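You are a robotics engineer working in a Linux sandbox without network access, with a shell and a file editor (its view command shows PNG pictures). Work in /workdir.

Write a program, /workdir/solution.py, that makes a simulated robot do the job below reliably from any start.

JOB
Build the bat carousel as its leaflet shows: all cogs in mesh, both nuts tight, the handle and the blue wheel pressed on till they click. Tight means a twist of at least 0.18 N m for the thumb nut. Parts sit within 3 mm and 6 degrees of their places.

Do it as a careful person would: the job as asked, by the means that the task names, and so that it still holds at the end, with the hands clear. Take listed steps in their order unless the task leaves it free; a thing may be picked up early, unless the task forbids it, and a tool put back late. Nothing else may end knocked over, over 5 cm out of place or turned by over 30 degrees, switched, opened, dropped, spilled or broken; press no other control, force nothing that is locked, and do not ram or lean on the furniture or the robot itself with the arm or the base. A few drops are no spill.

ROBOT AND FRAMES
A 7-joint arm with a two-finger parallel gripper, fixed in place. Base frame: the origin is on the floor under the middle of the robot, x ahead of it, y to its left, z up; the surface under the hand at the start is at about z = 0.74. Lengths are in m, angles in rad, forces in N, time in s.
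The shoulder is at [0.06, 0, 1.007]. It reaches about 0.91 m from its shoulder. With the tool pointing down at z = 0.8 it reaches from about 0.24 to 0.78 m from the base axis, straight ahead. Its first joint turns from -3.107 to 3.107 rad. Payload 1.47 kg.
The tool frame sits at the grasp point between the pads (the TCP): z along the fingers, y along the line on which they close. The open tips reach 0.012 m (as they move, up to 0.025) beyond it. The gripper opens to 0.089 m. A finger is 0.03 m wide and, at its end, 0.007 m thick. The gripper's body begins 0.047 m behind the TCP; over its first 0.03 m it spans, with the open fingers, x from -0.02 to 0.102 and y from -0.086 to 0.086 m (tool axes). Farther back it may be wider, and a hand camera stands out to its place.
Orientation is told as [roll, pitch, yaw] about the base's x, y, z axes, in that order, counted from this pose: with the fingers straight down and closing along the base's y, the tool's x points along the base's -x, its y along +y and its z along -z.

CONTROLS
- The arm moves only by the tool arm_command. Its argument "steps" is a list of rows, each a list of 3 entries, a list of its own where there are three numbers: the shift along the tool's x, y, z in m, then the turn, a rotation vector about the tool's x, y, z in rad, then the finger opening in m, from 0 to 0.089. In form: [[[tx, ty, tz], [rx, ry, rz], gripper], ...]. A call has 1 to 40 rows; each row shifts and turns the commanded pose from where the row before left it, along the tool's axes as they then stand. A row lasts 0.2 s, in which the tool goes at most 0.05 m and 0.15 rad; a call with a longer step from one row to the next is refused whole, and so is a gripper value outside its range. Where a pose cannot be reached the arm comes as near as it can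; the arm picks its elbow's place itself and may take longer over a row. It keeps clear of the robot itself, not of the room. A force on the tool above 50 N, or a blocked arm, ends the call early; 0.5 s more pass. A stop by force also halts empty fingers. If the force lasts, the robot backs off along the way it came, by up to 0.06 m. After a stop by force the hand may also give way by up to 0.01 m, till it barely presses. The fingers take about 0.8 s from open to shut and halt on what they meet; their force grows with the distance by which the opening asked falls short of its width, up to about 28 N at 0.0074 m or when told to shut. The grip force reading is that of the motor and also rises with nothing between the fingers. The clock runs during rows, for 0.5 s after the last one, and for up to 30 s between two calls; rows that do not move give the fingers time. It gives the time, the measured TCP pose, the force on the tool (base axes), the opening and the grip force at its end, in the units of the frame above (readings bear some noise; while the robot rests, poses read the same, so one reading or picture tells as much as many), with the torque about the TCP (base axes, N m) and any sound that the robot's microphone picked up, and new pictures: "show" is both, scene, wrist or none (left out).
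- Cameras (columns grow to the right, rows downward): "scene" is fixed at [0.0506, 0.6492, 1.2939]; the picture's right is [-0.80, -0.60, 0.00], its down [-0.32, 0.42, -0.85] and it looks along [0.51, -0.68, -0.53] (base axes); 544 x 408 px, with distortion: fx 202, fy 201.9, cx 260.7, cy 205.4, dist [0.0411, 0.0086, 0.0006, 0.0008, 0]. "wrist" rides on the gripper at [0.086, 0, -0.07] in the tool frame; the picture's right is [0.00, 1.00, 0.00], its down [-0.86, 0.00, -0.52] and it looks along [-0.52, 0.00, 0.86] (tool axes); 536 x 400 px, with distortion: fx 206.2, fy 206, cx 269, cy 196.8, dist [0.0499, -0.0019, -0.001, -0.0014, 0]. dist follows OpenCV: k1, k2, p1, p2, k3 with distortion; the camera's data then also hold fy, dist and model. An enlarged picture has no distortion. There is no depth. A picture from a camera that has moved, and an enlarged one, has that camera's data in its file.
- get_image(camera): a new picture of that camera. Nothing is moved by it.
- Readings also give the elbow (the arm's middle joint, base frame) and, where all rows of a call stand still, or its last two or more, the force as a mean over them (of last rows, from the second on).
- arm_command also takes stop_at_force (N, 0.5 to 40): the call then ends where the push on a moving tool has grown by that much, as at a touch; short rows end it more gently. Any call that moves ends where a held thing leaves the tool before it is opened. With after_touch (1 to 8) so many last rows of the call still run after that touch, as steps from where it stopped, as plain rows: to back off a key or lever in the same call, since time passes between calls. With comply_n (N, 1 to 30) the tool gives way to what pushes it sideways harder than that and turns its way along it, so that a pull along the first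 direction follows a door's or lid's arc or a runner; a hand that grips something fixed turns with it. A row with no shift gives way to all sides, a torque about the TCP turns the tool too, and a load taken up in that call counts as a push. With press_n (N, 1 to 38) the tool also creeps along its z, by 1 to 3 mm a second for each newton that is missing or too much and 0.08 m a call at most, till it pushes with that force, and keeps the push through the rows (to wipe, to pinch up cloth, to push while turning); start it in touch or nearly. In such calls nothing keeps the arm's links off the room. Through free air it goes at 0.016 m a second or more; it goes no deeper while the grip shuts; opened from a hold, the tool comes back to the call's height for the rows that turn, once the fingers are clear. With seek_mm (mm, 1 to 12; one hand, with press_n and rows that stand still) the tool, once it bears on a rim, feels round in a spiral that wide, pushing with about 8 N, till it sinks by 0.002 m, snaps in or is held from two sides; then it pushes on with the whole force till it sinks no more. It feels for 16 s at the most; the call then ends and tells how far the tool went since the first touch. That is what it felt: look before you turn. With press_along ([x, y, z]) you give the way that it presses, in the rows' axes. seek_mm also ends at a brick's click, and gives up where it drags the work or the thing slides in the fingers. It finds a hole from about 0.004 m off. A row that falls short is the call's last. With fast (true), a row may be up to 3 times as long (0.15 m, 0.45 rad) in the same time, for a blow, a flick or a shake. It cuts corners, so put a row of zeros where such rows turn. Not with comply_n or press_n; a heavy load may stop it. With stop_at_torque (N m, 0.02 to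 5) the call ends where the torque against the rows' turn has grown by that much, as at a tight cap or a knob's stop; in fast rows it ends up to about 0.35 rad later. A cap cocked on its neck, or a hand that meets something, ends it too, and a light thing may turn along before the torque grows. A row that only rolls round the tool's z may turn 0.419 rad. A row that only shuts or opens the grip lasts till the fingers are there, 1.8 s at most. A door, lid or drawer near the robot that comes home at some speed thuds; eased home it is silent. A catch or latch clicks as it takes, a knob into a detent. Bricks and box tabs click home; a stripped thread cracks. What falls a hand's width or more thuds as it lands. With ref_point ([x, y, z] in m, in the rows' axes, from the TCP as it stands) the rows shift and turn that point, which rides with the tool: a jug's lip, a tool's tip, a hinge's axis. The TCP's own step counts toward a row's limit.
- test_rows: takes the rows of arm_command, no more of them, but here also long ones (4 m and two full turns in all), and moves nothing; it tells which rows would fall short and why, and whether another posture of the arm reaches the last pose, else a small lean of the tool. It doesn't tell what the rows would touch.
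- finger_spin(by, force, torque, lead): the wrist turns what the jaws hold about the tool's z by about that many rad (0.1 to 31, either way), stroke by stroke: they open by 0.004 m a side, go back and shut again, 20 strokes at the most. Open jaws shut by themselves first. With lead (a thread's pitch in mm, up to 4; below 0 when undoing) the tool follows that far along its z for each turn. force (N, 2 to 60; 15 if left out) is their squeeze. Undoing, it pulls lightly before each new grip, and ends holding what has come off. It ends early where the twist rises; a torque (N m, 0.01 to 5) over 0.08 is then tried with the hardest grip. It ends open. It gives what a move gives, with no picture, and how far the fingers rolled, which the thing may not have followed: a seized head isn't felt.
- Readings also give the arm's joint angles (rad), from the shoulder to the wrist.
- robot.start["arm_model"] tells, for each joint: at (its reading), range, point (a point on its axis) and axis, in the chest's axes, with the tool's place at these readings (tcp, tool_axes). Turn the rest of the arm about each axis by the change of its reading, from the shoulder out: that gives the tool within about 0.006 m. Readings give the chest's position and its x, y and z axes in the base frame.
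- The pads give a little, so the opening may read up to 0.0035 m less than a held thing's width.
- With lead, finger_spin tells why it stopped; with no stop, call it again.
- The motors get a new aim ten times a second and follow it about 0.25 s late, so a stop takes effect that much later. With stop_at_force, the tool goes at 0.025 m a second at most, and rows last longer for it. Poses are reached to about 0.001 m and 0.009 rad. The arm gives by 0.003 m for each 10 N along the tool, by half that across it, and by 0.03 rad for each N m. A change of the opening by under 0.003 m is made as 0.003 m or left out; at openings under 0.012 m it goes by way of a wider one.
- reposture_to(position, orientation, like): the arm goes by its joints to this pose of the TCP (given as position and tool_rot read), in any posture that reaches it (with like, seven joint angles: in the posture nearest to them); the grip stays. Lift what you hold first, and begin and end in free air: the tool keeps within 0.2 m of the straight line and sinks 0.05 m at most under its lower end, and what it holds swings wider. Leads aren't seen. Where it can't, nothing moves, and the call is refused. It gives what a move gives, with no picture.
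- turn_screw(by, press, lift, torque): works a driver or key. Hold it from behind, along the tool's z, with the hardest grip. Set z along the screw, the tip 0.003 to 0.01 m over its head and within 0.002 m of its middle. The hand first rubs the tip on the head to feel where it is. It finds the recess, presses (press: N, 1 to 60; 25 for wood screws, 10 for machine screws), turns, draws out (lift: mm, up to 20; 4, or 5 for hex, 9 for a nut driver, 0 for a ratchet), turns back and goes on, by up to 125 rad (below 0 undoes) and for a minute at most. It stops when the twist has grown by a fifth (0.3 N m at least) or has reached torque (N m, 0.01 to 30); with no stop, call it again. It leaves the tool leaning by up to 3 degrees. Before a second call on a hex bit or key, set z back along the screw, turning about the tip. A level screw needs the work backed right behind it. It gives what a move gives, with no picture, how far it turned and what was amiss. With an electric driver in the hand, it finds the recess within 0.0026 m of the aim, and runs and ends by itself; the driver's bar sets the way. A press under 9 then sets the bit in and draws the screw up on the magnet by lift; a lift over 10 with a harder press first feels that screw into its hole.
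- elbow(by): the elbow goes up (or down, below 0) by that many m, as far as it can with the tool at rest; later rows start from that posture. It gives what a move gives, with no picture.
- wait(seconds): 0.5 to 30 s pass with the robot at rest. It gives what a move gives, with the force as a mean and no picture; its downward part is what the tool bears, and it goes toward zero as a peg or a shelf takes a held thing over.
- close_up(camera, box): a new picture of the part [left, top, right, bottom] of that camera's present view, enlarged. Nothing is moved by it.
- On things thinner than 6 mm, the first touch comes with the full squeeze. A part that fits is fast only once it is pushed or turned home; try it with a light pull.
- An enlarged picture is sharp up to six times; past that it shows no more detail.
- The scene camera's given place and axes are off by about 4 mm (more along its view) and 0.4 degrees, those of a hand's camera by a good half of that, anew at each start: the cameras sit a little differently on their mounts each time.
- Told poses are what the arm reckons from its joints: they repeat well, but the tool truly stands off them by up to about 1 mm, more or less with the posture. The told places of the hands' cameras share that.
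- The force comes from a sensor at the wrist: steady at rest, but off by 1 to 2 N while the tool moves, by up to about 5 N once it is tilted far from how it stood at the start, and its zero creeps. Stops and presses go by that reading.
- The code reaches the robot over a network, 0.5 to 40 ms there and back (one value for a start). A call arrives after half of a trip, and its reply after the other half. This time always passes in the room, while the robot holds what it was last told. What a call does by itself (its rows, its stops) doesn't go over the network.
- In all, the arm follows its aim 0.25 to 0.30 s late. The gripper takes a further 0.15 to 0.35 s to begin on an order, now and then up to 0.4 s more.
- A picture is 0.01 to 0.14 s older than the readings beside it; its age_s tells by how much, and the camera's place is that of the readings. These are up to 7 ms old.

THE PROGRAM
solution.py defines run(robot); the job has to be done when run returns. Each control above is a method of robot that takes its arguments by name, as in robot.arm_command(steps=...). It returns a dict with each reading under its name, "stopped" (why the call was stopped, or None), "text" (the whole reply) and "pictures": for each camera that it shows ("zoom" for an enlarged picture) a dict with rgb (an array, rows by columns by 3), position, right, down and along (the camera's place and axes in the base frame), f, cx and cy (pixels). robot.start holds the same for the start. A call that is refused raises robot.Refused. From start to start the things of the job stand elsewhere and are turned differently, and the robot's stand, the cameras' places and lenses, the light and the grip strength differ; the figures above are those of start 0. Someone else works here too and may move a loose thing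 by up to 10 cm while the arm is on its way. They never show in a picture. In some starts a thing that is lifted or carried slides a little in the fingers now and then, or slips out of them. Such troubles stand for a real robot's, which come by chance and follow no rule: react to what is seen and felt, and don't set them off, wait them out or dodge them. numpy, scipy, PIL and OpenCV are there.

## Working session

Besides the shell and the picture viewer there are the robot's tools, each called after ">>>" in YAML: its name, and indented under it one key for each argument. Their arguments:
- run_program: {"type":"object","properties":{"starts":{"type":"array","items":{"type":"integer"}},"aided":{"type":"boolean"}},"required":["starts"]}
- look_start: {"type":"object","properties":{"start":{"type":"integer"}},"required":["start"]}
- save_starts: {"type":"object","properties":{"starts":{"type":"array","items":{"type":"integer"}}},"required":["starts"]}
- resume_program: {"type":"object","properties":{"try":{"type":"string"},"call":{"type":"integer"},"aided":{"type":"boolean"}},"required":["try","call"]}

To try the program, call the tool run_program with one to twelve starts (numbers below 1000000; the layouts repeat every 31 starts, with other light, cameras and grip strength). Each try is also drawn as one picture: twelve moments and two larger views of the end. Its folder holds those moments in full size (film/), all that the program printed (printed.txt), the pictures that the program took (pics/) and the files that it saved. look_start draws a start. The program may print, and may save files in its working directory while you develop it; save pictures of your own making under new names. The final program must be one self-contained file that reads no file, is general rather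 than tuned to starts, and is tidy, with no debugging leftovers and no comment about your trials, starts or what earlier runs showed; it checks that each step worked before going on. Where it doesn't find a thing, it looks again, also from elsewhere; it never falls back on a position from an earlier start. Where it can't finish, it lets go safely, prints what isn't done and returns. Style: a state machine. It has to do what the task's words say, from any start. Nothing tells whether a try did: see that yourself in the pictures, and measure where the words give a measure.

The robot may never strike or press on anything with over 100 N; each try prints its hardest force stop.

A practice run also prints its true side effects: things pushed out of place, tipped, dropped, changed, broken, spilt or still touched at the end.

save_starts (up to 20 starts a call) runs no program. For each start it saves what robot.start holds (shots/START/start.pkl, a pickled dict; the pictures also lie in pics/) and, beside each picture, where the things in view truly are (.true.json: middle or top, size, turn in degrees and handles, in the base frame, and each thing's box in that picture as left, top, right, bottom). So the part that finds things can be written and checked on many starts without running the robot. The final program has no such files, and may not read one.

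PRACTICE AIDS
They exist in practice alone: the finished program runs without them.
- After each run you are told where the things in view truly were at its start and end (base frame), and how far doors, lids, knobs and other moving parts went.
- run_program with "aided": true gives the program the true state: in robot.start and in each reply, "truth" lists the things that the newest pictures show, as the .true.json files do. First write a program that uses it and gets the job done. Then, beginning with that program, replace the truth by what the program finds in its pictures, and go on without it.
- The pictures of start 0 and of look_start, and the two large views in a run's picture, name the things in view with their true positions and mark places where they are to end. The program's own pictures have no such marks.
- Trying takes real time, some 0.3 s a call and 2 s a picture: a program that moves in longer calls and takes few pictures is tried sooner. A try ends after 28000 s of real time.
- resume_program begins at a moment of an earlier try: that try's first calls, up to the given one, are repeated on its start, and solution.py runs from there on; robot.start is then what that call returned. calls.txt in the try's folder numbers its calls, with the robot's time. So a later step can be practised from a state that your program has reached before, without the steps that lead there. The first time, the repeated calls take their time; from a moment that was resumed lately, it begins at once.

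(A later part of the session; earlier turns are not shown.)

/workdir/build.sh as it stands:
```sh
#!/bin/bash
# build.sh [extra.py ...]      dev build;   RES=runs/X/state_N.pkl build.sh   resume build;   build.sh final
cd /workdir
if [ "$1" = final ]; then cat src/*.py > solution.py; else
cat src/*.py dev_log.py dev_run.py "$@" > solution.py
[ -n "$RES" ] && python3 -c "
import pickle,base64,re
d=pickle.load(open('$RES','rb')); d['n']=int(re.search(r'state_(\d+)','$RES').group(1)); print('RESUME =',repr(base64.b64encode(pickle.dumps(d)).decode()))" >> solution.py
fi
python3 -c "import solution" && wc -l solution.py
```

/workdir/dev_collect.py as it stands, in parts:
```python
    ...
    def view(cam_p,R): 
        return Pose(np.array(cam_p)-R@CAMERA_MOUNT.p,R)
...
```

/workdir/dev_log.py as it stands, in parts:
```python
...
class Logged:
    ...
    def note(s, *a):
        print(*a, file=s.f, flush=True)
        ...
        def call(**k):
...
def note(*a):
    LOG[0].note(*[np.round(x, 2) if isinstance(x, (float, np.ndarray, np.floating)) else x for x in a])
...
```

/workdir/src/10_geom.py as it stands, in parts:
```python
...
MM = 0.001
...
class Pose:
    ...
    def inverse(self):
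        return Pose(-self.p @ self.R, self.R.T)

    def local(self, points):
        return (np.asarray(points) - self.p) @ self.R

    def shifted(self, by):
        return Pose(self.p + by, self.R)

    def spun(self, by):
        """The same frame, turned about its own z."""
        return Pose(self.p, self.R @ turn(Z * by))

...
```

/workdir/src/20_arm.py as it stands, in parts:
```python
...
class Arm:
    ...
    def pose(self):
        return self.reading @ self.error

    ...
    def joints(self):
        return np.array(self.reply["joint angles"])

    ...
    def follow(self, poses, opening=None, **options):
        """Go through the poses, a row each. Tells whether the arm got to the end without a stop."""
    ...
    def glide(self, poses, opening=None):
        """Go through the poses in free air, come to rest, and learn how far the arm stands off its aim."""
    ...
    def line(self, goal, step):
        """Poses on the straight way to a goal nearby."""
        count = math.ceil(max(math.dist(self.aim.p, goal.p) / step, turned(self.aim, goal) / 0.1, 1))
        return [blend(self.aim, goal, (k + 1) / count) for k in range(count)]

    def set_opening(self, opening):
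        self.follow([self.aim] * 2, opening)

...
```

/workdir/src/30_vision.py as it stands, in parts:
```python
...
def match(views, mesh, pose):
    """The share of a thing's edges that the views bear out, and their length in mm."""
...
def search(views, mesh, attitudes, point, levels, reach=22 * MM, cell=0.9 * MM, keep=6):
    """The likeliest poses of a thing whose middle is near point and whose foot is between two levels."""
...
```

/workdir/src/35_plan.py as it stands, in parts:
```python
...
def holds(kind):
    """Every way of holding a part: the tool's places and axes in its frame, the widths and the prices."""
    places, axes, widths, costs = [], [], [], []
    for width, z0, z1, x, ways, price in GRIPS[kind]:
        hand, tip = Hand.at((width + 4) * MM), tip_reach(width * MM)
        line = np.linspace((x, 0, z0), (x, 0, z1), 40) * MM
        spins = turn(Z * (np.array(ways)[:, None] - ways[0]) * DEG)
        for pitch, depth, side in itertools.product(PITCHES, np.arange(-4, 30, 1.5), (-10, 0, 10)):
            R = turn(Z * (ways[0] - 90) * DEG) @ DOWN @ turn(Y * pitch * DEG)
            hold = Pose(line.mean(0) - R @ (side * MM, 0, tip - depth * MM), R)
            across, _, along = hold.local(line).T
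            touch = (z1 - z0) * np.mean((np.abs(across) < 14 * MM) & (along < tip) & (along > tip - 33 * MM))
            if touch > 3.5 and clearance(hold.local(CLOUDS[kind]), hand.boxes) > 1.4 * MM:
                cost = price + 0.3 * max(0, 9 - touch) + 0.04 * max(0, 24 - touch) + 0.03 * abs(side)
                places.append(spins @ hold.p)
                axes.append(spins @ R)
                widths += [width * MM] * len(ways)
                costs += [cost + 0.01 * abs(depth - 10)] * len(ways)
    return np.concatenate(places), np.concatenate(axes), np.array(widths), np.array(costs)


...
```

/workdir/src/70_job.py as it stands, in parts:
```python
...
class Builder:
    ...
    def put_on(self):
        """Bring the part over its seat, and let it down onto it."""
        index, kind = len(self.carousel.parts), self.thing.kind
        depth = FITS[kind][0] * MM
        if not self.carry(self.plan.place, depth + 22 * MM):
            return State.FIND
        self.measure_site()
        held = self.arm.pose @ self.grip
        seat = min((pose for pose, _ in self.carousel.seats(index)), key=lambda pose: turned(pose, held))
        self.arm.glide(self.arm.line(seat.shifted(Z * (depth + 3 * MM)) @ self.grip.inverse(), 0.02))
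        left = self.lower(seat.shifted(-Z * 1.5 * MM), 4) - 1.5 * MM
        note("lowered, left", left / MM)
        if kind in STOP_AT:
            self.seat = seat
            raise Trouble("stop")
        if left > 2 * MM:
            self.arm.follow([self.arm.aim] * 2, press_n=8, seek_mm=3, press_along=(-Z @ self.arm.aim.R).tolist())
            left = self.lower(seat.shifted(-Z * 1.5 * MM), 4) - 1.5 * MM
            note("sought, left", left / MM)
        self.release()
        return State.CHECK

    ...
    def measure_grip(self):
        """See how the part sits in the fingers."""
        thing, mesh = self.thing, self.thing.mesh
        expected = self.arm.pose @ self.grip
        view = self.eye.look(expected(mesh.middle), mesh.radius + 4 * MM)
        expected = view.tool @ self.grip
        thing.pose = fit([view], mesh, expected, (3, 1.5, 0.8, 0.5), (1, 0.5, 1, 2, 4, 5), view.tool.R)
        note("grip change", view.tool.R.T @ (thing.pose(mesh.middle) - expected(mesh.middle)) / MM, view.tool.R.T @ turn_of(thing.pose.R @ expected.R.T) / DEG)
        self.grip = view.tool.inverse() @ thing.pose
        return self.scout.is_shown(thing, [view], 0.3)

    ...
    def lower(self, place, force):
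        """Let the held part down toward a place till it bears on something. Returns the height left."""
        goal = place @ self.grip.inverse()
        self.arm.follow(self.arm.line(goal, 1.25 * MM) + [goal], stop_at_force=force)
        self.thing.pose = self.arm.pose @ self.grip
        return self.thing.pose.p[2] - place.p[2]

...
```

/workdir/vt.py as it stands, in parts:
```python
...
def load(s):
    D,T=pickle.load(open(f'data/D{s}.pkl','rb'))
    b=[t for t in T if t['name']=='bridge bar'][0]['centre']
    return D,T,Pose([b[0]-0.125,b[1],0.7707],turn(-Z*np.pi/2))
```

View /workdir/runs/016_start0/film.png

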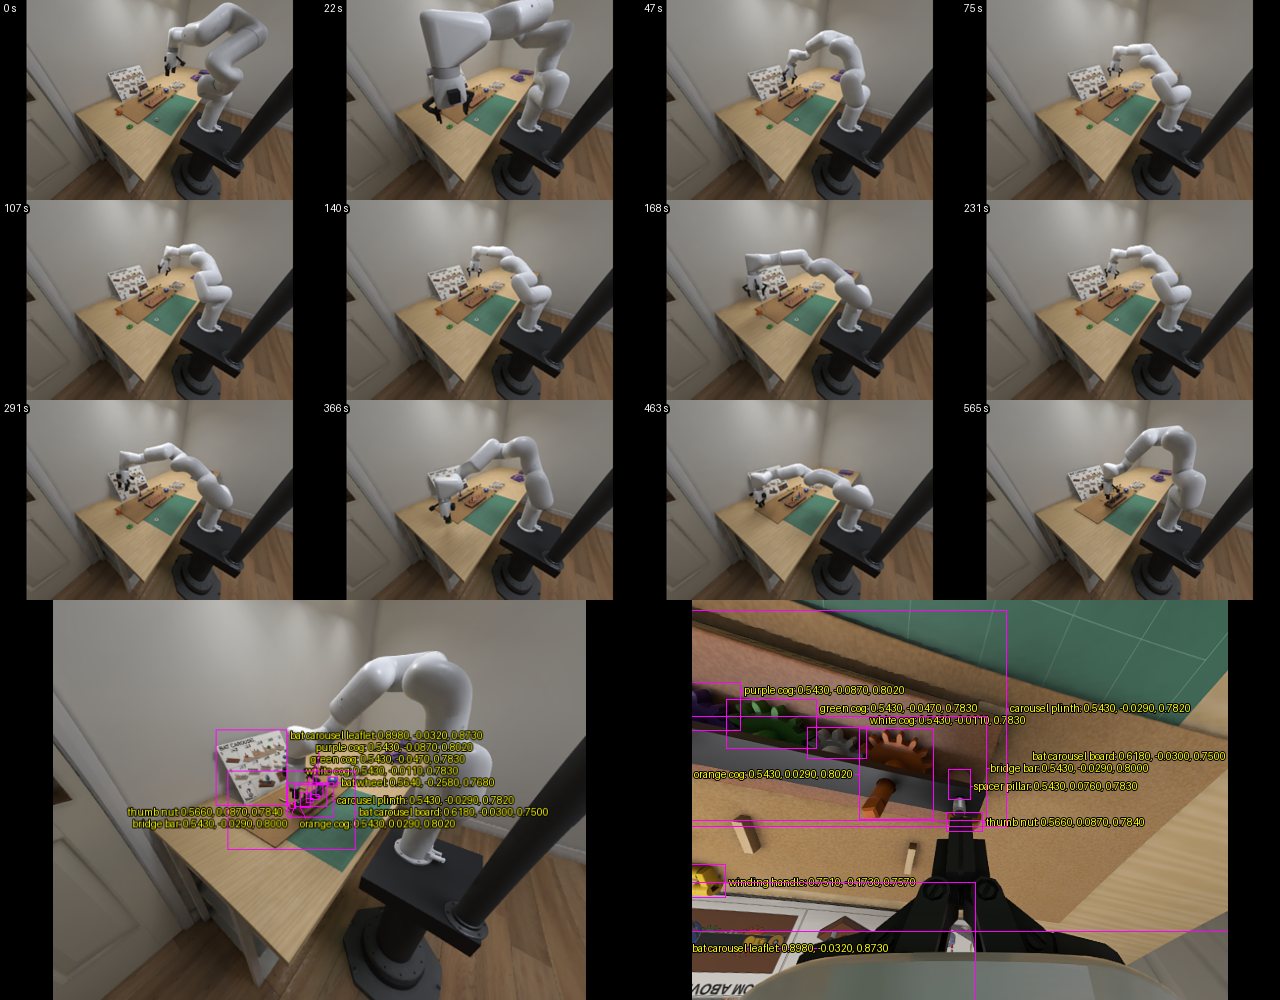

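```bash
cd /workdir && python3 - <<'EOF'
import pickle
d=pickle.load(open('shots/0/start.pkl','rb'))
print(d['arm_model']['range']); print(d['text'][:600])
EOF
cat > x_nut.py <<'EOF'

def truth(b, *names):
    r = b.arm.robot.get_image(camera="wrist")
    for t in r.get("truth", []):
        if any(n in t["name"] for n in names): note("   truth", {k: v for k, v in t.items() if k not in ("box","size")})
def EXPERIMENT(b):
    arm = b.arm
    truth(b, "nut")
    note("grip", b.grip.p / MM, b.grip.axis)
    arm.glide([arm.aim.shifted(Z * 4 * MM)])
    def roll(by, **o):
        nut = arm.aim @ b.grip
        n = math.ceil(abs(by) / 0.14)
        arm.follow([nut.spun(-by * (k + 1) / n) @ b.grip.inverse() for k in range(n)] + [nut.spun(-by) @ b.grip.inverse()], **o)
        note("  z", (arm.pose @ b.grip).p / MM - b.world.site.p / MM, "torque", arm.reply["wrist_torque"])
    roll(-2.4 - arm.joints[6])
    b.lower(b.seat.shifted(-Z * 3 * MM).spun((arm.aim @ b.grip).heading - b.seat.heading), 3)
    for k in range(4):
        roll(1.25, press_n=5)
    truth(b, "nut")
    arm.follow([arm.aim.shifted(Z * k * MM) for k in (1, 2, 3, 3)], stop_at_force=3)
    note("  z", (arm.pose @ b.grip).p / MM - b.world.site.p / MM)
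    b.lower((arm.aim @ b.grip).shifted(-Z * 4 * MM), 2)
    for by, lead in ((6.28, 1.25), (31, 1.25), (31, 1.25), (31, 1.25)):
        r = b.arm.call("finger_spin", by=by, lead=lead, torque=0.25, force=20)
        note("torque", r["wrist_torque"])
        truth(b, "nut")
        if r["stopped"]: break
EOF
sed -i 's/itertools.product(PITCHES, np.arange(-4, 30, 1.5), (-10, 0, 10)):/itertools.product(PITCHES, np.arange(-4, 30, 1.5), (0,) if kind == "nut" else (-10, 0, 10)):/' src/35_plan.py
RES=runs/015_start0/state_0233.pkl ./build.sh x_nut.py
```

```text
[[-3.05433, 3.05433], [-2.02458, 2.05949], [-3.05433, 3.05433], [-0.05236, 3.15905], [-3.05433, 3.05433], [-1.65806, 3.10669], [-3.05433, 3.05433]]
time_s: 0.0
position: [0.4246, -0.0612, 1.0505]
tool_rot: [0.0, 0.0, 0.0]
force: [0.0, 0.0, 0.0]
wrist_torque: [0.0, 0.0, 0.0]
finger_gap: 0.0888
grip_force: 0.0
joint angles: [-1.499, -0.803, 0.927, 2.124, 0.613, 1.573, 2.393]
elbow: [0.0881, 0.1911, 1.2329]
chest position: [-0.0, 0.0001, 1.0071]
chest axes: [[1.0, 0.0004, 0.0], [-0.0004, 1.0, 0.0], [0.0, 0.0, 1.0]]
1679 solution.py
```

>>> resume_program:
  try: "015_start0"
  call: 233
  aided: true

```text
start 0: the program ran to its end; ended at 725 s after 29 calls; force stops 0; side effects: none; picture: runs/017_start0/film.png
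truly, at the start (base frame, m): orange cog middle [0.683, 0.315, 0.776], turned 32.0 degrees; white cog middle [0.381, 0.181, 0.751], turned -121.0 degrees; green cog middle [0.497, 0.354, 0.751], turned -109.0 degrees; purple cog middle [0.74, -0.011, 0.779], turned 132.0 degrees; spacer pillar middle [0.738, 0.233, 0.761], turned -136.0 degrees; spacer pillar middle [0.714, 0.046, 0.761], turned 85.0 degrees; bridge bar middle [0.668, -0.03, 0.763], turned -90.0 degrees; flying bat middle [0.693, -0.19, 0.772], turned -90.0 degrees; flying bat middle [0.693, -0.322, 0.772], turned -90.0 degrees; thumb nut middle [0.483, -0.342, 0.756], turned -102.0 degrees; thumb nut middle [0.46, -0.215, 0.751], turned 88.0 degrees; winding handle middle [0.751, -0.173, 0.757], turned 3.0 degrees; bat wheel middle [0.564, -0.258, 0.768], turned -70.0 degrees; carousel plinth middle [0.543, -0.03, 0.782], turned -90.0 degrees; bat carousel board middle [0.618, -0.03, 0.75], turned -90.0 degrees
truly, at the end (base frame, m): orange cog middle [0.543, 0.028, 0.802], turned 22.0 degrees; white cog middle [0.544, -0.011, 0.783], turned 179.0 degrees; green cog middle [0.544, -0.047, 0.783], turned -141.0 degrees; purple cog middle [0.543, -0.087, 0.802], turned 134.0 degrees; spacer pillar middle [0.544, 0.075, 0.783], turned 164.0 degrees; bridge bar middle [0.544, -0.029, 0.8], turned -90.0 degrees; thumb nut middle [0.543, 0.076, 0.811], turned 156.0 degrees; thumb nut middle [0.46, -0.215, 0.751], turned 88.0 degrees; bat wheel middle [0.564, -0.258, 0.768], turned -70.0 degrees; carousel plinth middle [0.543, -0.029, 0.782], turned -90.0 degrees; bat carousel board middle [0.618, -0.03, 0.75], turned -90.0 degrees; bat carousel leaflet middle [0.898, -0.032, 0.873], turned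 -90.0 degrees
TROUBLE stop
parts 7 cpu 1
```

```bash
cd /workdir && sed -n '/choose/,$p' runs/017_start0/log.txt | sed 's/the force on the tool changed by.*/FORCE/; s/the commanded pose now.*//' | cut -c1-330 ; tail -22 runs/017_start0/calls.txt
```

```text
== choose (call 233) nut direct=True w27 open41 cost 0.67 lean 0->0 tip [0.  0.  2.8] cpu 0.2
== pick nut (after call 233)
   #234 arm {steps: 21, sum: [214.6, 185.9, 36.4], g: 40.9} -> [0.4832, -0.3414, 0.8207] F [-0.4, -0.5, -0.6] gap 0.0408 j [-0.2  0.8 -0.3] 
  shown nut [312.1 -62.5 -21.6] tilt 0.1 head 77.7 0.91/138 pic 235
   #236 arm {steps: 5, sum: [0.3, 0.4, 13.7], g: 40.9} -> [0.4834, -0.3415, 0.8072] F [-0.3, -0.4, -0.9] gap 0.0408 j [-0.2  0.8 -0.3] 
   #237 arm {steps: 13, stop_at_force: 5, sum: [0.0, 0.1, 30.1], g: 40.9} -> [0.4835, -0.3415, 0.7777] F [-0.8, -0.5, -0.8] gap 0.0408 j [-0.2  0.7 -0.3] 
   #238 arm {steps: 2, sum: [0.0, 0.0, 0.0], g: 14.9} -> [0.4836, -0.3414, 0.7778] F [-0.5, -0.3, -0.8] gap 0.0268 j [-0.2  0.7 -0.3] 
   #239 arm {steps: 10, sum: [-0.1, 0.0, -50.0], g: 14.9} -> [0.483, -0.3421, 0.8274] F [-0.5, -0.4, -1.3] gap 0.0268 j [-0.2  0.8 -0.3] 
grip change [-1.05 -0.03  1.14] [-0.25 -0.6  -0.39]
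  shown nut [311.7 -63.9 27.1] tilt 0.8 head 78.1 0.91/128 pic 240
== put_on nut (after call 240)
   #241 arm {steps: 20, sum: [2.1, -434.5, -38.1], g: 14.9} -> [0.5436, 0.0755, 0.8681] F [-0.6, -0.2, -1.3] gap 0.0268 j [ 0.1  0.8 -0.1] 
grip change [-0.36  0.01  0.35] [ 0.46 -0.5  -0.17]
  shown nut [-104.7 -0.0 67.2] tilt 0.9 head 120.2 0.90/131 pic 242
site change [ 0.39  0.81 -0.  ] -0.04 [  0.57 433.27]
   #244 arm {steps: 5, sum: [0.1, -1.1, 19.3], g: 14.9} -> [0.5436, 0.0768, 0.8487] F [-0.8, -0.2, -0.9] gap 0.0268 j [ 0.1  0.8 -0.1] 
   #245 arm {steps: 6, stop_at_force: 4, sum: [-0.1, -0.0, 5.5], g: 14.9} -> [0.5441, 0.0768, 0.845] F [-1.0, -0.2, 1.9] gap 0.0268 j [ 0.1  0.7 -0.1] 
lowered, left 0.21
TROUBLE stop
   truth {'name': 'thumb nut', 'centre': [0.544, 0.077, 0.823], 'yaw': -60.0, 'tilt': 1, 'foot_top_z': [0.816, 0.83]}
   truth {'name': 'thumb nut', 'centre': [0.46, -0.215, 0.751], 'yaw': 88.0, 'tilt': 43, 'foot_top_z': [0.736, 0.766]}
grip [-1.71  0.11 29.82] [ 0.02 -0.   -1.  ]
   #247 arm {steps: 3, sum: [0.1, -0.0, -4.0], g: 14.9} -> [0.5435, 0.0767, 0.847] F [-0.5, -0.3, -1.6] gap 0.0268 j [ 0.1  0.8 -0.1] 
   #248 arm {steps: 18, sum: [-0.3, -2.4, -0.0], g: 14.9} -> [0.5426, 0.0776, 0.8473] F [-0.5, -0.1, -1.3] gap 0.0268 j [ 0.4  0.8 -2.3] 
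  z [  0.81 106.1   46.52] torque [0.01, -0.08, 0.01]
   #249 arm {steps: 6, stop_at_force: 3, sum: [-0.1, 0.1, 5.4], g: 14.9} -> [0.5421, 0.0771, 0.8449] F [-1.0, -0.2, -0.3] gap 0.0268 j [ 0.4  0.8 -2.3] stopped in row 6: FORCE
   #250 arm {steps: 10, press_n: 5, sum: [-0.0, 1.3, -0.0], g: 14.9} -> [0.5447, 0.0769, 0.8445] F [-0.6, -1.8, 5.1] gap 0.026 j [ 0.2  0.8 -1.1] 
  z [  1.78 104.24  43.72] torque [-0.01, -0.13, 0.01]
   #251 arm {steps: 10, press_n: 5, sum: [-0.0, 1.3, -0.0], g: 14.9} -> [0.5446, 0.0757, 0.8447] F [-0.4, -1.8, 3.5] gap 0.026 j [0.1 0.7 0.1] 
  z [  0.37 104.03  43.91] torque [-0.02, -0.18, 0.02]
   #252 arm {steps: 10, press_n: 5, sum: [-0.0, 1.3, -0.0], g: 14.9} -> [0.5441, 0.076, 0.8446] F [-0.7, -0.7, 3.8] gap 0.026 j [-0.1  0.8  1.3] 
  z [  0.27 105.93  43.81] torque [0.02, -0.13, 0.01]
   #253 arm {steps: 10, press_n: 5, sum: [-0.0, 1.3, -0.0], g: 14.9} -> [0.5423, 0.0755, 0.8398] F [-3.6, -1.6, 5.6] gap 0.026 j [-0.2  0.8  2.6] 
  z [-5.0000e-02  1.0553e+02  3.9010e+01] torque [0.03, -0.06, 0.04]
   truth {'name': 'thumb nut', 'centre': [0.543, 0.076, 0.818], 'yaw': 155.0, 'tilt': 0, 'foot_top_z': [0.811, 0.825]}
   truth {'name': 'thumb nut', 'centre': [0.46, -0.215, 0.751], 'yaw': 88.0, 'tilt': 43, 'foot_top_z': [0.736, 0.766]}
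   #255 arm {steps: 4, stop_at_force: 3, sum: [0.1, -0.0, -3.0], g: 14.9} -> [0.5423, 0.0755, 0.8399] F [-0.6, -0.7, -0.1] gap 0.026 j [-0.2  0.8  2.5] stopped in row 2: FORCE
  z [ -0.   105.57  39.12]
   #256 arm {steps: 5, stop_at_force: 2, sum: [-0.1, 0.0, 4.0], g: 14.9} -> [0.5423, 0.0755, 0.8399] F [-0.7, -0.6, -0.1] gap 0.026 j [-0.2  0.8  2.5] stopped in row 3: FORCE
   #257 finger_spin {by: 6.28, lead: 1.25, torque: 0.25, force: 20} -> [0.5431, 0.0758, 0.8387] F [-0.8, -0.3, -0.6] gap 0.0391 j [-0.2  0.8  2.5] fingers rolled: 6.283 | strokes: 3
torque [0.04, -0.13, 0.01]
   truth {'name': 'thumb nut', 'centre': [0.543, 0.076, 0.817], 'yaw': 154.0, 'tilt': 0, 'foot_top_z': [0.81, 0.824]}
   truth {'name': 'thumb nut', 'centre': [0.46, -0.215, 0.751], 'yaw': 88.0, 'tilt': 43, 'foot_top_z': [0.736, 0.766]}
   #259 finger_spin {by: 31, lead: 1.25, torque: 0.25, force: 20} -> [0.5435, 0.0754, 0.8361] F [-1.6, -0.6, -0.6] gap 0.0391 j [-0.3  0.8  2.7] fingers rolled: 15.882 | strokes: 6
torque [0.08, -0.24, 0.0]
   truth {'name': 'thumb nut', 'centre': [0.543, 0.076, 0.814], 'yaw': -37.0, 'tilt': 0, 'foot_top_z': [0.807, 0.821]}
   truth {'name': 'thumb nut', 'centre': [0.46, -0.215, 0.751], 'yaw': 88.0, 'tilt': 42, 'foot_top_z': [0.736, 0.766]}
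   #261 finger_spin {by: 31, lead: 1.25, torque: 0.25, force: 20} -> [0.5434, 0.0759, 0.8329] F [-1.8, -0.5, -0.1] gap 0.0391 j [-0.1  0.8  1.7] fingers rolled: 15.097 | strokes: 7 | stopped: the twist at the wrist rose to the torque asked for
torque [0.08, -0.28, 0.0]
   truth {'name': 'thumb nut', 'centre': [0.543, 0.076, 0.811], 'yaw': 156.0, 'tilt': 0, 'foot_top_z': [0.804, 0.818]}
   truth {'name': 'thumb nut', 'centre': [0.46, -0.215, 0.751], 'yaw': 88.0, 'tilt': 42, 'foot_top_z': [0.736, 0.766]}
241 539.8 s arm_command
242 539.8 s close_up
243 539.8 s close_up
244 541.5 s arm_command
245 543.2 s arm_command
246 543.3 s get_image
247 544.4 s arm_command
248 548.5 s arm_command
249 550.2 s arm_command
250 552.7 s arm_command
251 555.2 s arm_command
252 557.8 s arm_command
253 560.3 s arm_command
254 560.3 s get_image
255 561.3 s arm_command
256 562.4 s arm_command
257 591.0 s finger_spin
258 591.1 s get_image
259 653.1 s finger_spin
260 653.2 s get_image
261 724.5 s finger_spin
262 724.5 s get_image
```

```bash
cd /workdir
python3 - <<'EOF'
import re
p='src/20_arm.py'; s=open(p).read()
s=s.replace('''    def set_opening(self, opening):''','''    def settle(self, goal, heights):
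        """Come down toward a goal in short steps, each of which makes up for the error of the last."""
        for height in heights:
            stop = goal.shifted(Z * height)
            self.follow(self.line(stop, 0.015) + [stop])
            self.aim = self.pose
            note("   settle", (self.pose.p - stop.p) / MM)

    def press(self, force, poses=None, **options):
        """Push down with a force, standing still or going through the poses."""
        self.follow(poses or [self.aim] * 2, press_n=force, press_along=(-Z @ self.aim.R).tolist(), **options)

    def set_opening(self, opening):''')
open(p,'w').write(s)
p='src/70_job.py'; s=open(p).read()
s=s.replace('(1, 0.5, 1, 2, 4, 5), view.tool.R)','(1, 0.5, 0.1, 2, 4, 5), view.tool.R)')
s=s.replace('''        self.arm.glide(self.arm.line(seat.shifted(Z * (depth + 3 * MM)) @ self.grip.inverse(), 0.02))
''','''        self.arm.settle(seat @ self.grip.inverse(), depth + np.array([10, 6, 2]) * MM)
''')
open(p,'w').write(s)
EOF
cat > x_nut.py <<'EOF'

def truth(b, *names):
    r = b.arm.robot.get_image(camera="wrist")
    for t in r.get("truth", []):
        if any(n in t["name"] for n in names) and math.dist(t["centre"][:2], b.arm.pose.p[:2]) < 0.07: note("   truth", {k: v for k, v in t.items() if k not in ("box","size")})
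def EXPERIMENT(b):
    arm = b.arm
    def where(): note("  at", b.world.site.local((arm.pose @ b.grip).p) / MM, "torque", arm.reply["wrist_torque"])
    truth(b, "nut")
    note("grip", b.grip.p / MM, b.grip.axis); where()
    arm.press(6, [arm.aim] * 5); where()
    arm.press(8, seek_mm=3); where(); note(arm.reply["text"])
    truth(b, "nut")
    arm.follow([arm.aim.shifted(Z * k * MM) for k in (1, 2, 3, 3)], stop_at_force=3); where()
    arm.press(5, [arm.aim] * 5); where()
    arm.set_opening(0.035)
    truth(b, "nut")
    for by, lead, tq in ((6.28, 1.25, 0.25), (31, 1.25, 0.25), (31, 1.25, 0.25), (31, 1.25, 0.25)):
        r = b.arm.call("finger_spin", by=by, lead=lead, torque=tq, force=20); where()
        truth(b, "nut")
        if r["stopped"]: break
    for tq in (0.35, 0.5, 0.7, 1.0):
        r = b.arm.call("finger_spin", by=3, lead=1.25, torque=tq, force=20); where()
        truth(b, "nut")
EOF
RES=runs/015_start0/state_0233.pkl ./build.sh x_nut.py
cat > lg.sh <<'EOF'
#!/bin/bash
# lg.sh run from-pattern [to-pattern]
sed -n "/$2/,${3:+/$3/}${3:-\$}p" runs/$1*/log.txt 2>/dev/null || true
EOF
cat > lg.py <<'EOF'
import sys,re,glob
# lg.py run [from [to]] [-c]  (-c: no call lines)
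a=[x for x in sys.argv[1:] if x!='-c']; L=open(glob.glob(f'runs/{a[0]}*/log.txt')[0]).read().split('\n'); on=len(a)<2
for l in L:
    if not on and re.search(a[1],l): on=True
    elif on and len(a)>2 and re.search(a[2],l): break
    if not on or re.match(r'(position|tool_rot|joint|elbow|chest|time_s|force|mean force|wrist_torque|finger_gap|grip_force)',l): continue
    if '-c' in sys.argv and l.startswith('   #') and not re.search('stopped|sound|reach|REFUS',l): continue
    l=re.sub('the force on the tool changed by.*?asked','FORCE',l); l=re.sub('; the commanded pose now[^|]*','',l); l=re.sub(r'press_along: \[.*?\], ','',l); l=re.sub(r' j \[.*?\]','',l)
    l=l.replace('the tool went since the first touch:','went').replace('stop_at_force','saf').replace('steps: ','n')
    print(l[:240])
EOF
rm lg.sh
```

```text
1687 solution.py
```

>>> resume_program:
  try: "015_start0"
  call: 233
  aided: true

```text
start 0: the program ran to its end; ended at 784 s after 36 calls; force stops 0; side effects: none; picture: runs/018_start0/film.png
truly, at the start (base frame, m): orange cog middle [0.683, 0.315, 0.776], turned 32.0 degrees; white cog middle [0.381, 0.181, 0.751], turned -121.0 degrees; green cog middle [0.497, 0.354, 0.751], turned -109.0 degrees; purple cog middle [0.74, -0.011, 0.779], turned 132.0 degrees; spacer pillar middle [0.738, 0.233, 0.761], turned -136.0 degrees; spacer pillar middle [0.714, 0.046, 0.761], turned 85.0 degrees; bridge bar middle [0.668, -0.03, 0.763], turned -90.0 degrees; flying bat middle [0.693, -0.19, 0.772], turned -90.0 degrees; flying bat middle [0.693, -0.322, 0.772], turned -90.0 degrees; thumb nut middle [0.483, -0.342, 0.756], turned -102.0 degrees; thumb nut middle [0.46, -0.215, 0.751], turned 88.0 degrees; winding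 handle middle [0.751, -0.173, 0.757], turned 3.0 degrees; bat wheel middle [0.564, -0.258, 0.768], turned -70.0 degrees; carousel plinth middle [0.543, -0.03, 0.782], turned -90.0 degrees; bat carousel board middle [0.618, -0.03, 0.75], turned -90.0 degrees
truly, at the end (base frame, m): orange cog middle [0.543, 0.028, 0.802], turned 22.0 degrees; white cog middle [0.543, -0.011, 0.783], turned 180.0 degrees; green cog middle [0.543, -0.048, 0.783], turned -141.0 degrees; purple cog middle [0.543, -0.087, 0.802], turned 134.0 degrees; spacer pillar middle [0.543, 0.075, 0.783], turned 164.0 degrees; bridge bar middle [0.543, -0.029, 0.8], turned -90.0 degrees; thumb nut middle [0.543, 0.075, 0.811], turned -80.0 degrees; thumb nut middle [0.46, -0.215, 0.751], turned 88.0 degrees; bat wheel middle [0.564, -0.258, 0.768], turned -70.0 degrees; carousel plinth middle [0.543, -0.03, 0.782], turned -90.0 degrees; bat carousel board middle [0.618, -0.03, 0.75], turned -90.0 degrees; bat carousel leaflet middle [0.898, -0.032, 0.873], turned -90.0 degrees
TROUBLE stop
parts 7 cpu 1
```

```bash
cd /workdir && python3 lg.py 018 "grip change"
```

```text
grip change [-0.1   0.13  0.05] [-0.4   0.99 -0.41]
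  shown nut [312.4 -62.8 28.1] tilt 1.0 head 78.1 0.80/124 pic 240
== put_on nut (after call 240)
   #241 arm {n20, sum: [0.9, -434.8, -38.5], g: 14.9} -> [0.5425, 0.0763, 0.8662] F [-0.5, -0.3, -1.4] gap 0.0268 
grip change [-0.04  0.02  0.05] [ 0.26 -0.25  0.38]
  shown nut [-105.4 -0.5 66.9] tilt 0.6 head 119.7 0.79/124 pic 242
site change [ 0.69  0.63 -0.  ] -0.1 [  0.61 448.62]
   #244 arm {n2, sum: [1.5, -0.0, 11.9], g: 14.9} -> [0.5437, 0.0763, 0.8542] F [-0.6, -0.4, -1.0] gap 0.0268 
   settle [-0.03 -0.45 -0.05]
   #245 arm {n2, sum: [0.2, -0.4, 3.9], g: 14.9} -> [0.5443, 0.0767, 0.8509] F [-0.8, -0.1, -1.2] gap 0.0268 
   settle [ 0.58 -0.05  0.65]
   #246 arm {n2, sum: [-0.5, -0.2, 4.7], g: 14.9} -> [0.5431, 0.077, 0.8456] F [-0.5, 0.0, -1.2] gap 0.0268 
   settle [-0.63  0.25 -0.65]
   #247 arm {n5, saf: 4, sum: [0.6, 0.4, 3.8], g: 14.9} -> [0.5435, 0.076, 0.8417] F [-0.6, -0.4, -1.4] gap 0.0268 
lowered, left -1.55
TROUBLE stop
   truth {'name': 'thumb nut', 'centre': [0.543, 0.076, 0.82], 'yaw': -59.0, 'tilt': 1, 'foot_top_z': [0.813, 0.827]}
grip [-0.4   0.03 28.35] [-0.01  0.   -1.  ]
  at [-104.23   -0.25   42.45] torque [0.06, -0.11, 0.01]
   #249 arm {n5, press_n: 6, sum: [0.0, 0.0, 0.0], g: 14.9} -> [0.5443, 0.0762, 0.8403] F [-3.8, -0.5, 5.1] gap 0.0264 
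  at [-104.48    0.6    41.05] torque [-0.01, 0.0, -0.13]
   #250 arm {n2, press_n: 8, seek_mm: 3, sum: [0.0, 0.0, 0.0], g: 14.9} -> [0.5438, 0.076, 0.8401] F [-0.9, 0.0, -0.9] gap 0.0264 went [-0.0005, -0.0002, -0.0002] | stopped in row 2: it sank and bears again, or is held from two sides; the c
  at [-104.47    0.66   40.83] torque [0.04, -0.15, -0.13]
went [-0.0005, -0.0002, -0.0002]
stopped in row 2: it sank and bears again, or is held from two sides; the commanded pose is now the measured one
   truth {'name': 'thumb nut', 'centre': [0.543, 0.076, 0.818], 'yaw': -56.0, 'tilt': 0, 'foot_top_z': [0.811, 0.825]}
   #252 arm {n4, saf: 3, sum: [0.0, 0.0, -3.0], g: 14.9} -> [0.5438, 0.076, 0.8401] F [-0.9, 0.0, -1.6] gap 0.0264 stopped in row 3: FORCE
  at [-104.5     0.65   40.83] torque [0.03, -0.1, -0.11]
   #253 arm {n5, press_n: 5, sum: [0.0, 0.0, 0.0], g: 14.9} -> [0.5439, 0.076, 0.8401] F [-4.0, -0.5, 4.8] gap 0.0264 
  at [-104.52    0.72   40.83] torque [0.05, -0.02, -0.14]
   #254 arm {n2, sum: [0.0, 0.0, 0.0], g: 35.0} -> [0.5439, 0.076, 0.8401] F [-0.9, -0.2, -0.8] gap 0.0355 
   truth {'name': 'thumb nut', 'centre': [0.543, 0.076, 0.818], 'yaw': -56.0, 'tilt': 0, 'foot_top_z': [0.811, 0.825]}
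   #256 finger_spin {by: 6.28, lead: 1.25, torque: 0.25, force: 20} -> [0.5425, 0.0755, 0.839] F [-1.0, -0.3, -0.6] gap 0.04 fingers rolled: 6.283 | strokes: 4
  at [-104.08   -0.58   39.73] torque [0.05, -0.16, 0.01]
   truth {'name': 'thumb nut', 'centre': [0.543, 0.076, 0.817], 'yaw': -54.0, 'tilt': 0, 'foot_top_z': [0.81, 0.824]}
   #258 finger_spin {by: 31, lead: 1.25, torque: 0.25, force: 20} -> [0.5422, 0.0753, 0.8362] F [-1.2, -0.6, -0.4] gap 0.0391 fingers rolled: 18.675 | strokes: 7
  at [-1.0511e+02 -1.0000e-02  3.6930e+01] torque [0.09, -0.18, 0.01]
   truth {'name': 'thumb nut', 'centre': [0.543, 0.075, 0.813], 'yaw': -43.0, 'tilt': 0, 'foot_top_z': [0.806, 0.82]}
   #260 finger_spin {by: 31, lead: 1.25, torque: 0.25, force: 20} -> [0.5425, 0.0754, 0.8345] F [-1.6, -0.4, -0.4] gap 0.0391 fingers rolled: 13.282 | strokes: 7 | stopped: the twist at the wrist rose to the torque asked for
  at [-103.99   -0.24   35.22] torque [0.06, -0.25, 0.01]
   truth {'name': 'thumb nut', 'centre': [0.543, 0.075, 0.811], 'yaw': -77.0, 'tilt': 0, 'foot_top_z': [0.804, 0.818]}
   #262 finger_spin {by: 3, lead: 1.25, torque: 0.35, force: 20} -> [0.5429, 0.0757, 0.8345] F [-1.5, -0.5, -0.5] gap 0.0391 fingers rolled: 0.017 | strokes: 2 | stopped: the twist at the wrist rose to the torque asked for
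  at [-104.22    0.18   35.22] torque [0.07, -0.23, 0.0]
   truth {'name': 'thumb nut', 'centre': [0.543, 0.075, 0.811], 'yaw': -78.0, 'tilt': 0, 'foot_top_z': [0.804, 0.818]}
   #264 finger_spin {by: 3, lead: 1.25, torque: 0.5, force: 20} -> [0.5421, 0.076, 0.8346] F [-1.4, -0.5, -0.3] gap 0.0391 fingers rolled: 3.002 | strokes: 2
  at [-1.0615e+02  7.0000e-02  3.5350e+01] torque [0.08, -0.21, 0.0]
   truth {'name': 'thumb nut', 'centre': [0.543, 0.076, 0.811], 'yaw': -79.0, 'tilt': 0, 'foot_top_z': [0.804, 0.818]}
   #266 finger_spin {by: 3, lead: 1.25, torque: 0.7, force: 20} -> [0.5417, 0.0764, 0.8345] F [-1.5, -0.4, -0.5] gap 0.0404 fingers rolled: 3.002 | strokes: 3
  at [-106.23   -1.17   35.23] torque [0.07, -0.23, 0.0]
   truth {'name': 'thumb nut', 'centre': [0.543, 0.076, 0.811], 'yaw': -80.0, 'tilt': 0, 'foot_top_z': [0.804, 0.818]}
   #268 finger_spin {by: 3, lead: 1.25, torque: 1.0, force: 20} -> [0.5422, 0.0759, 0.8345] F [-1.1, -0.5, -0.5] gap 0.042 fingers rolled: 3.002 | strokes: 2
  at [-1.0609e+02 -4.0000e-02  3.5250e+01] torque [0.08, -0.18, 0.0]
   truth {'name': 'thumb nut', 'centre': [0.543, 0.075, 0.811], 'yaw': -80.0, 'tilt': 0, 'foot_top_z': [0.804, 0.818]}
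```

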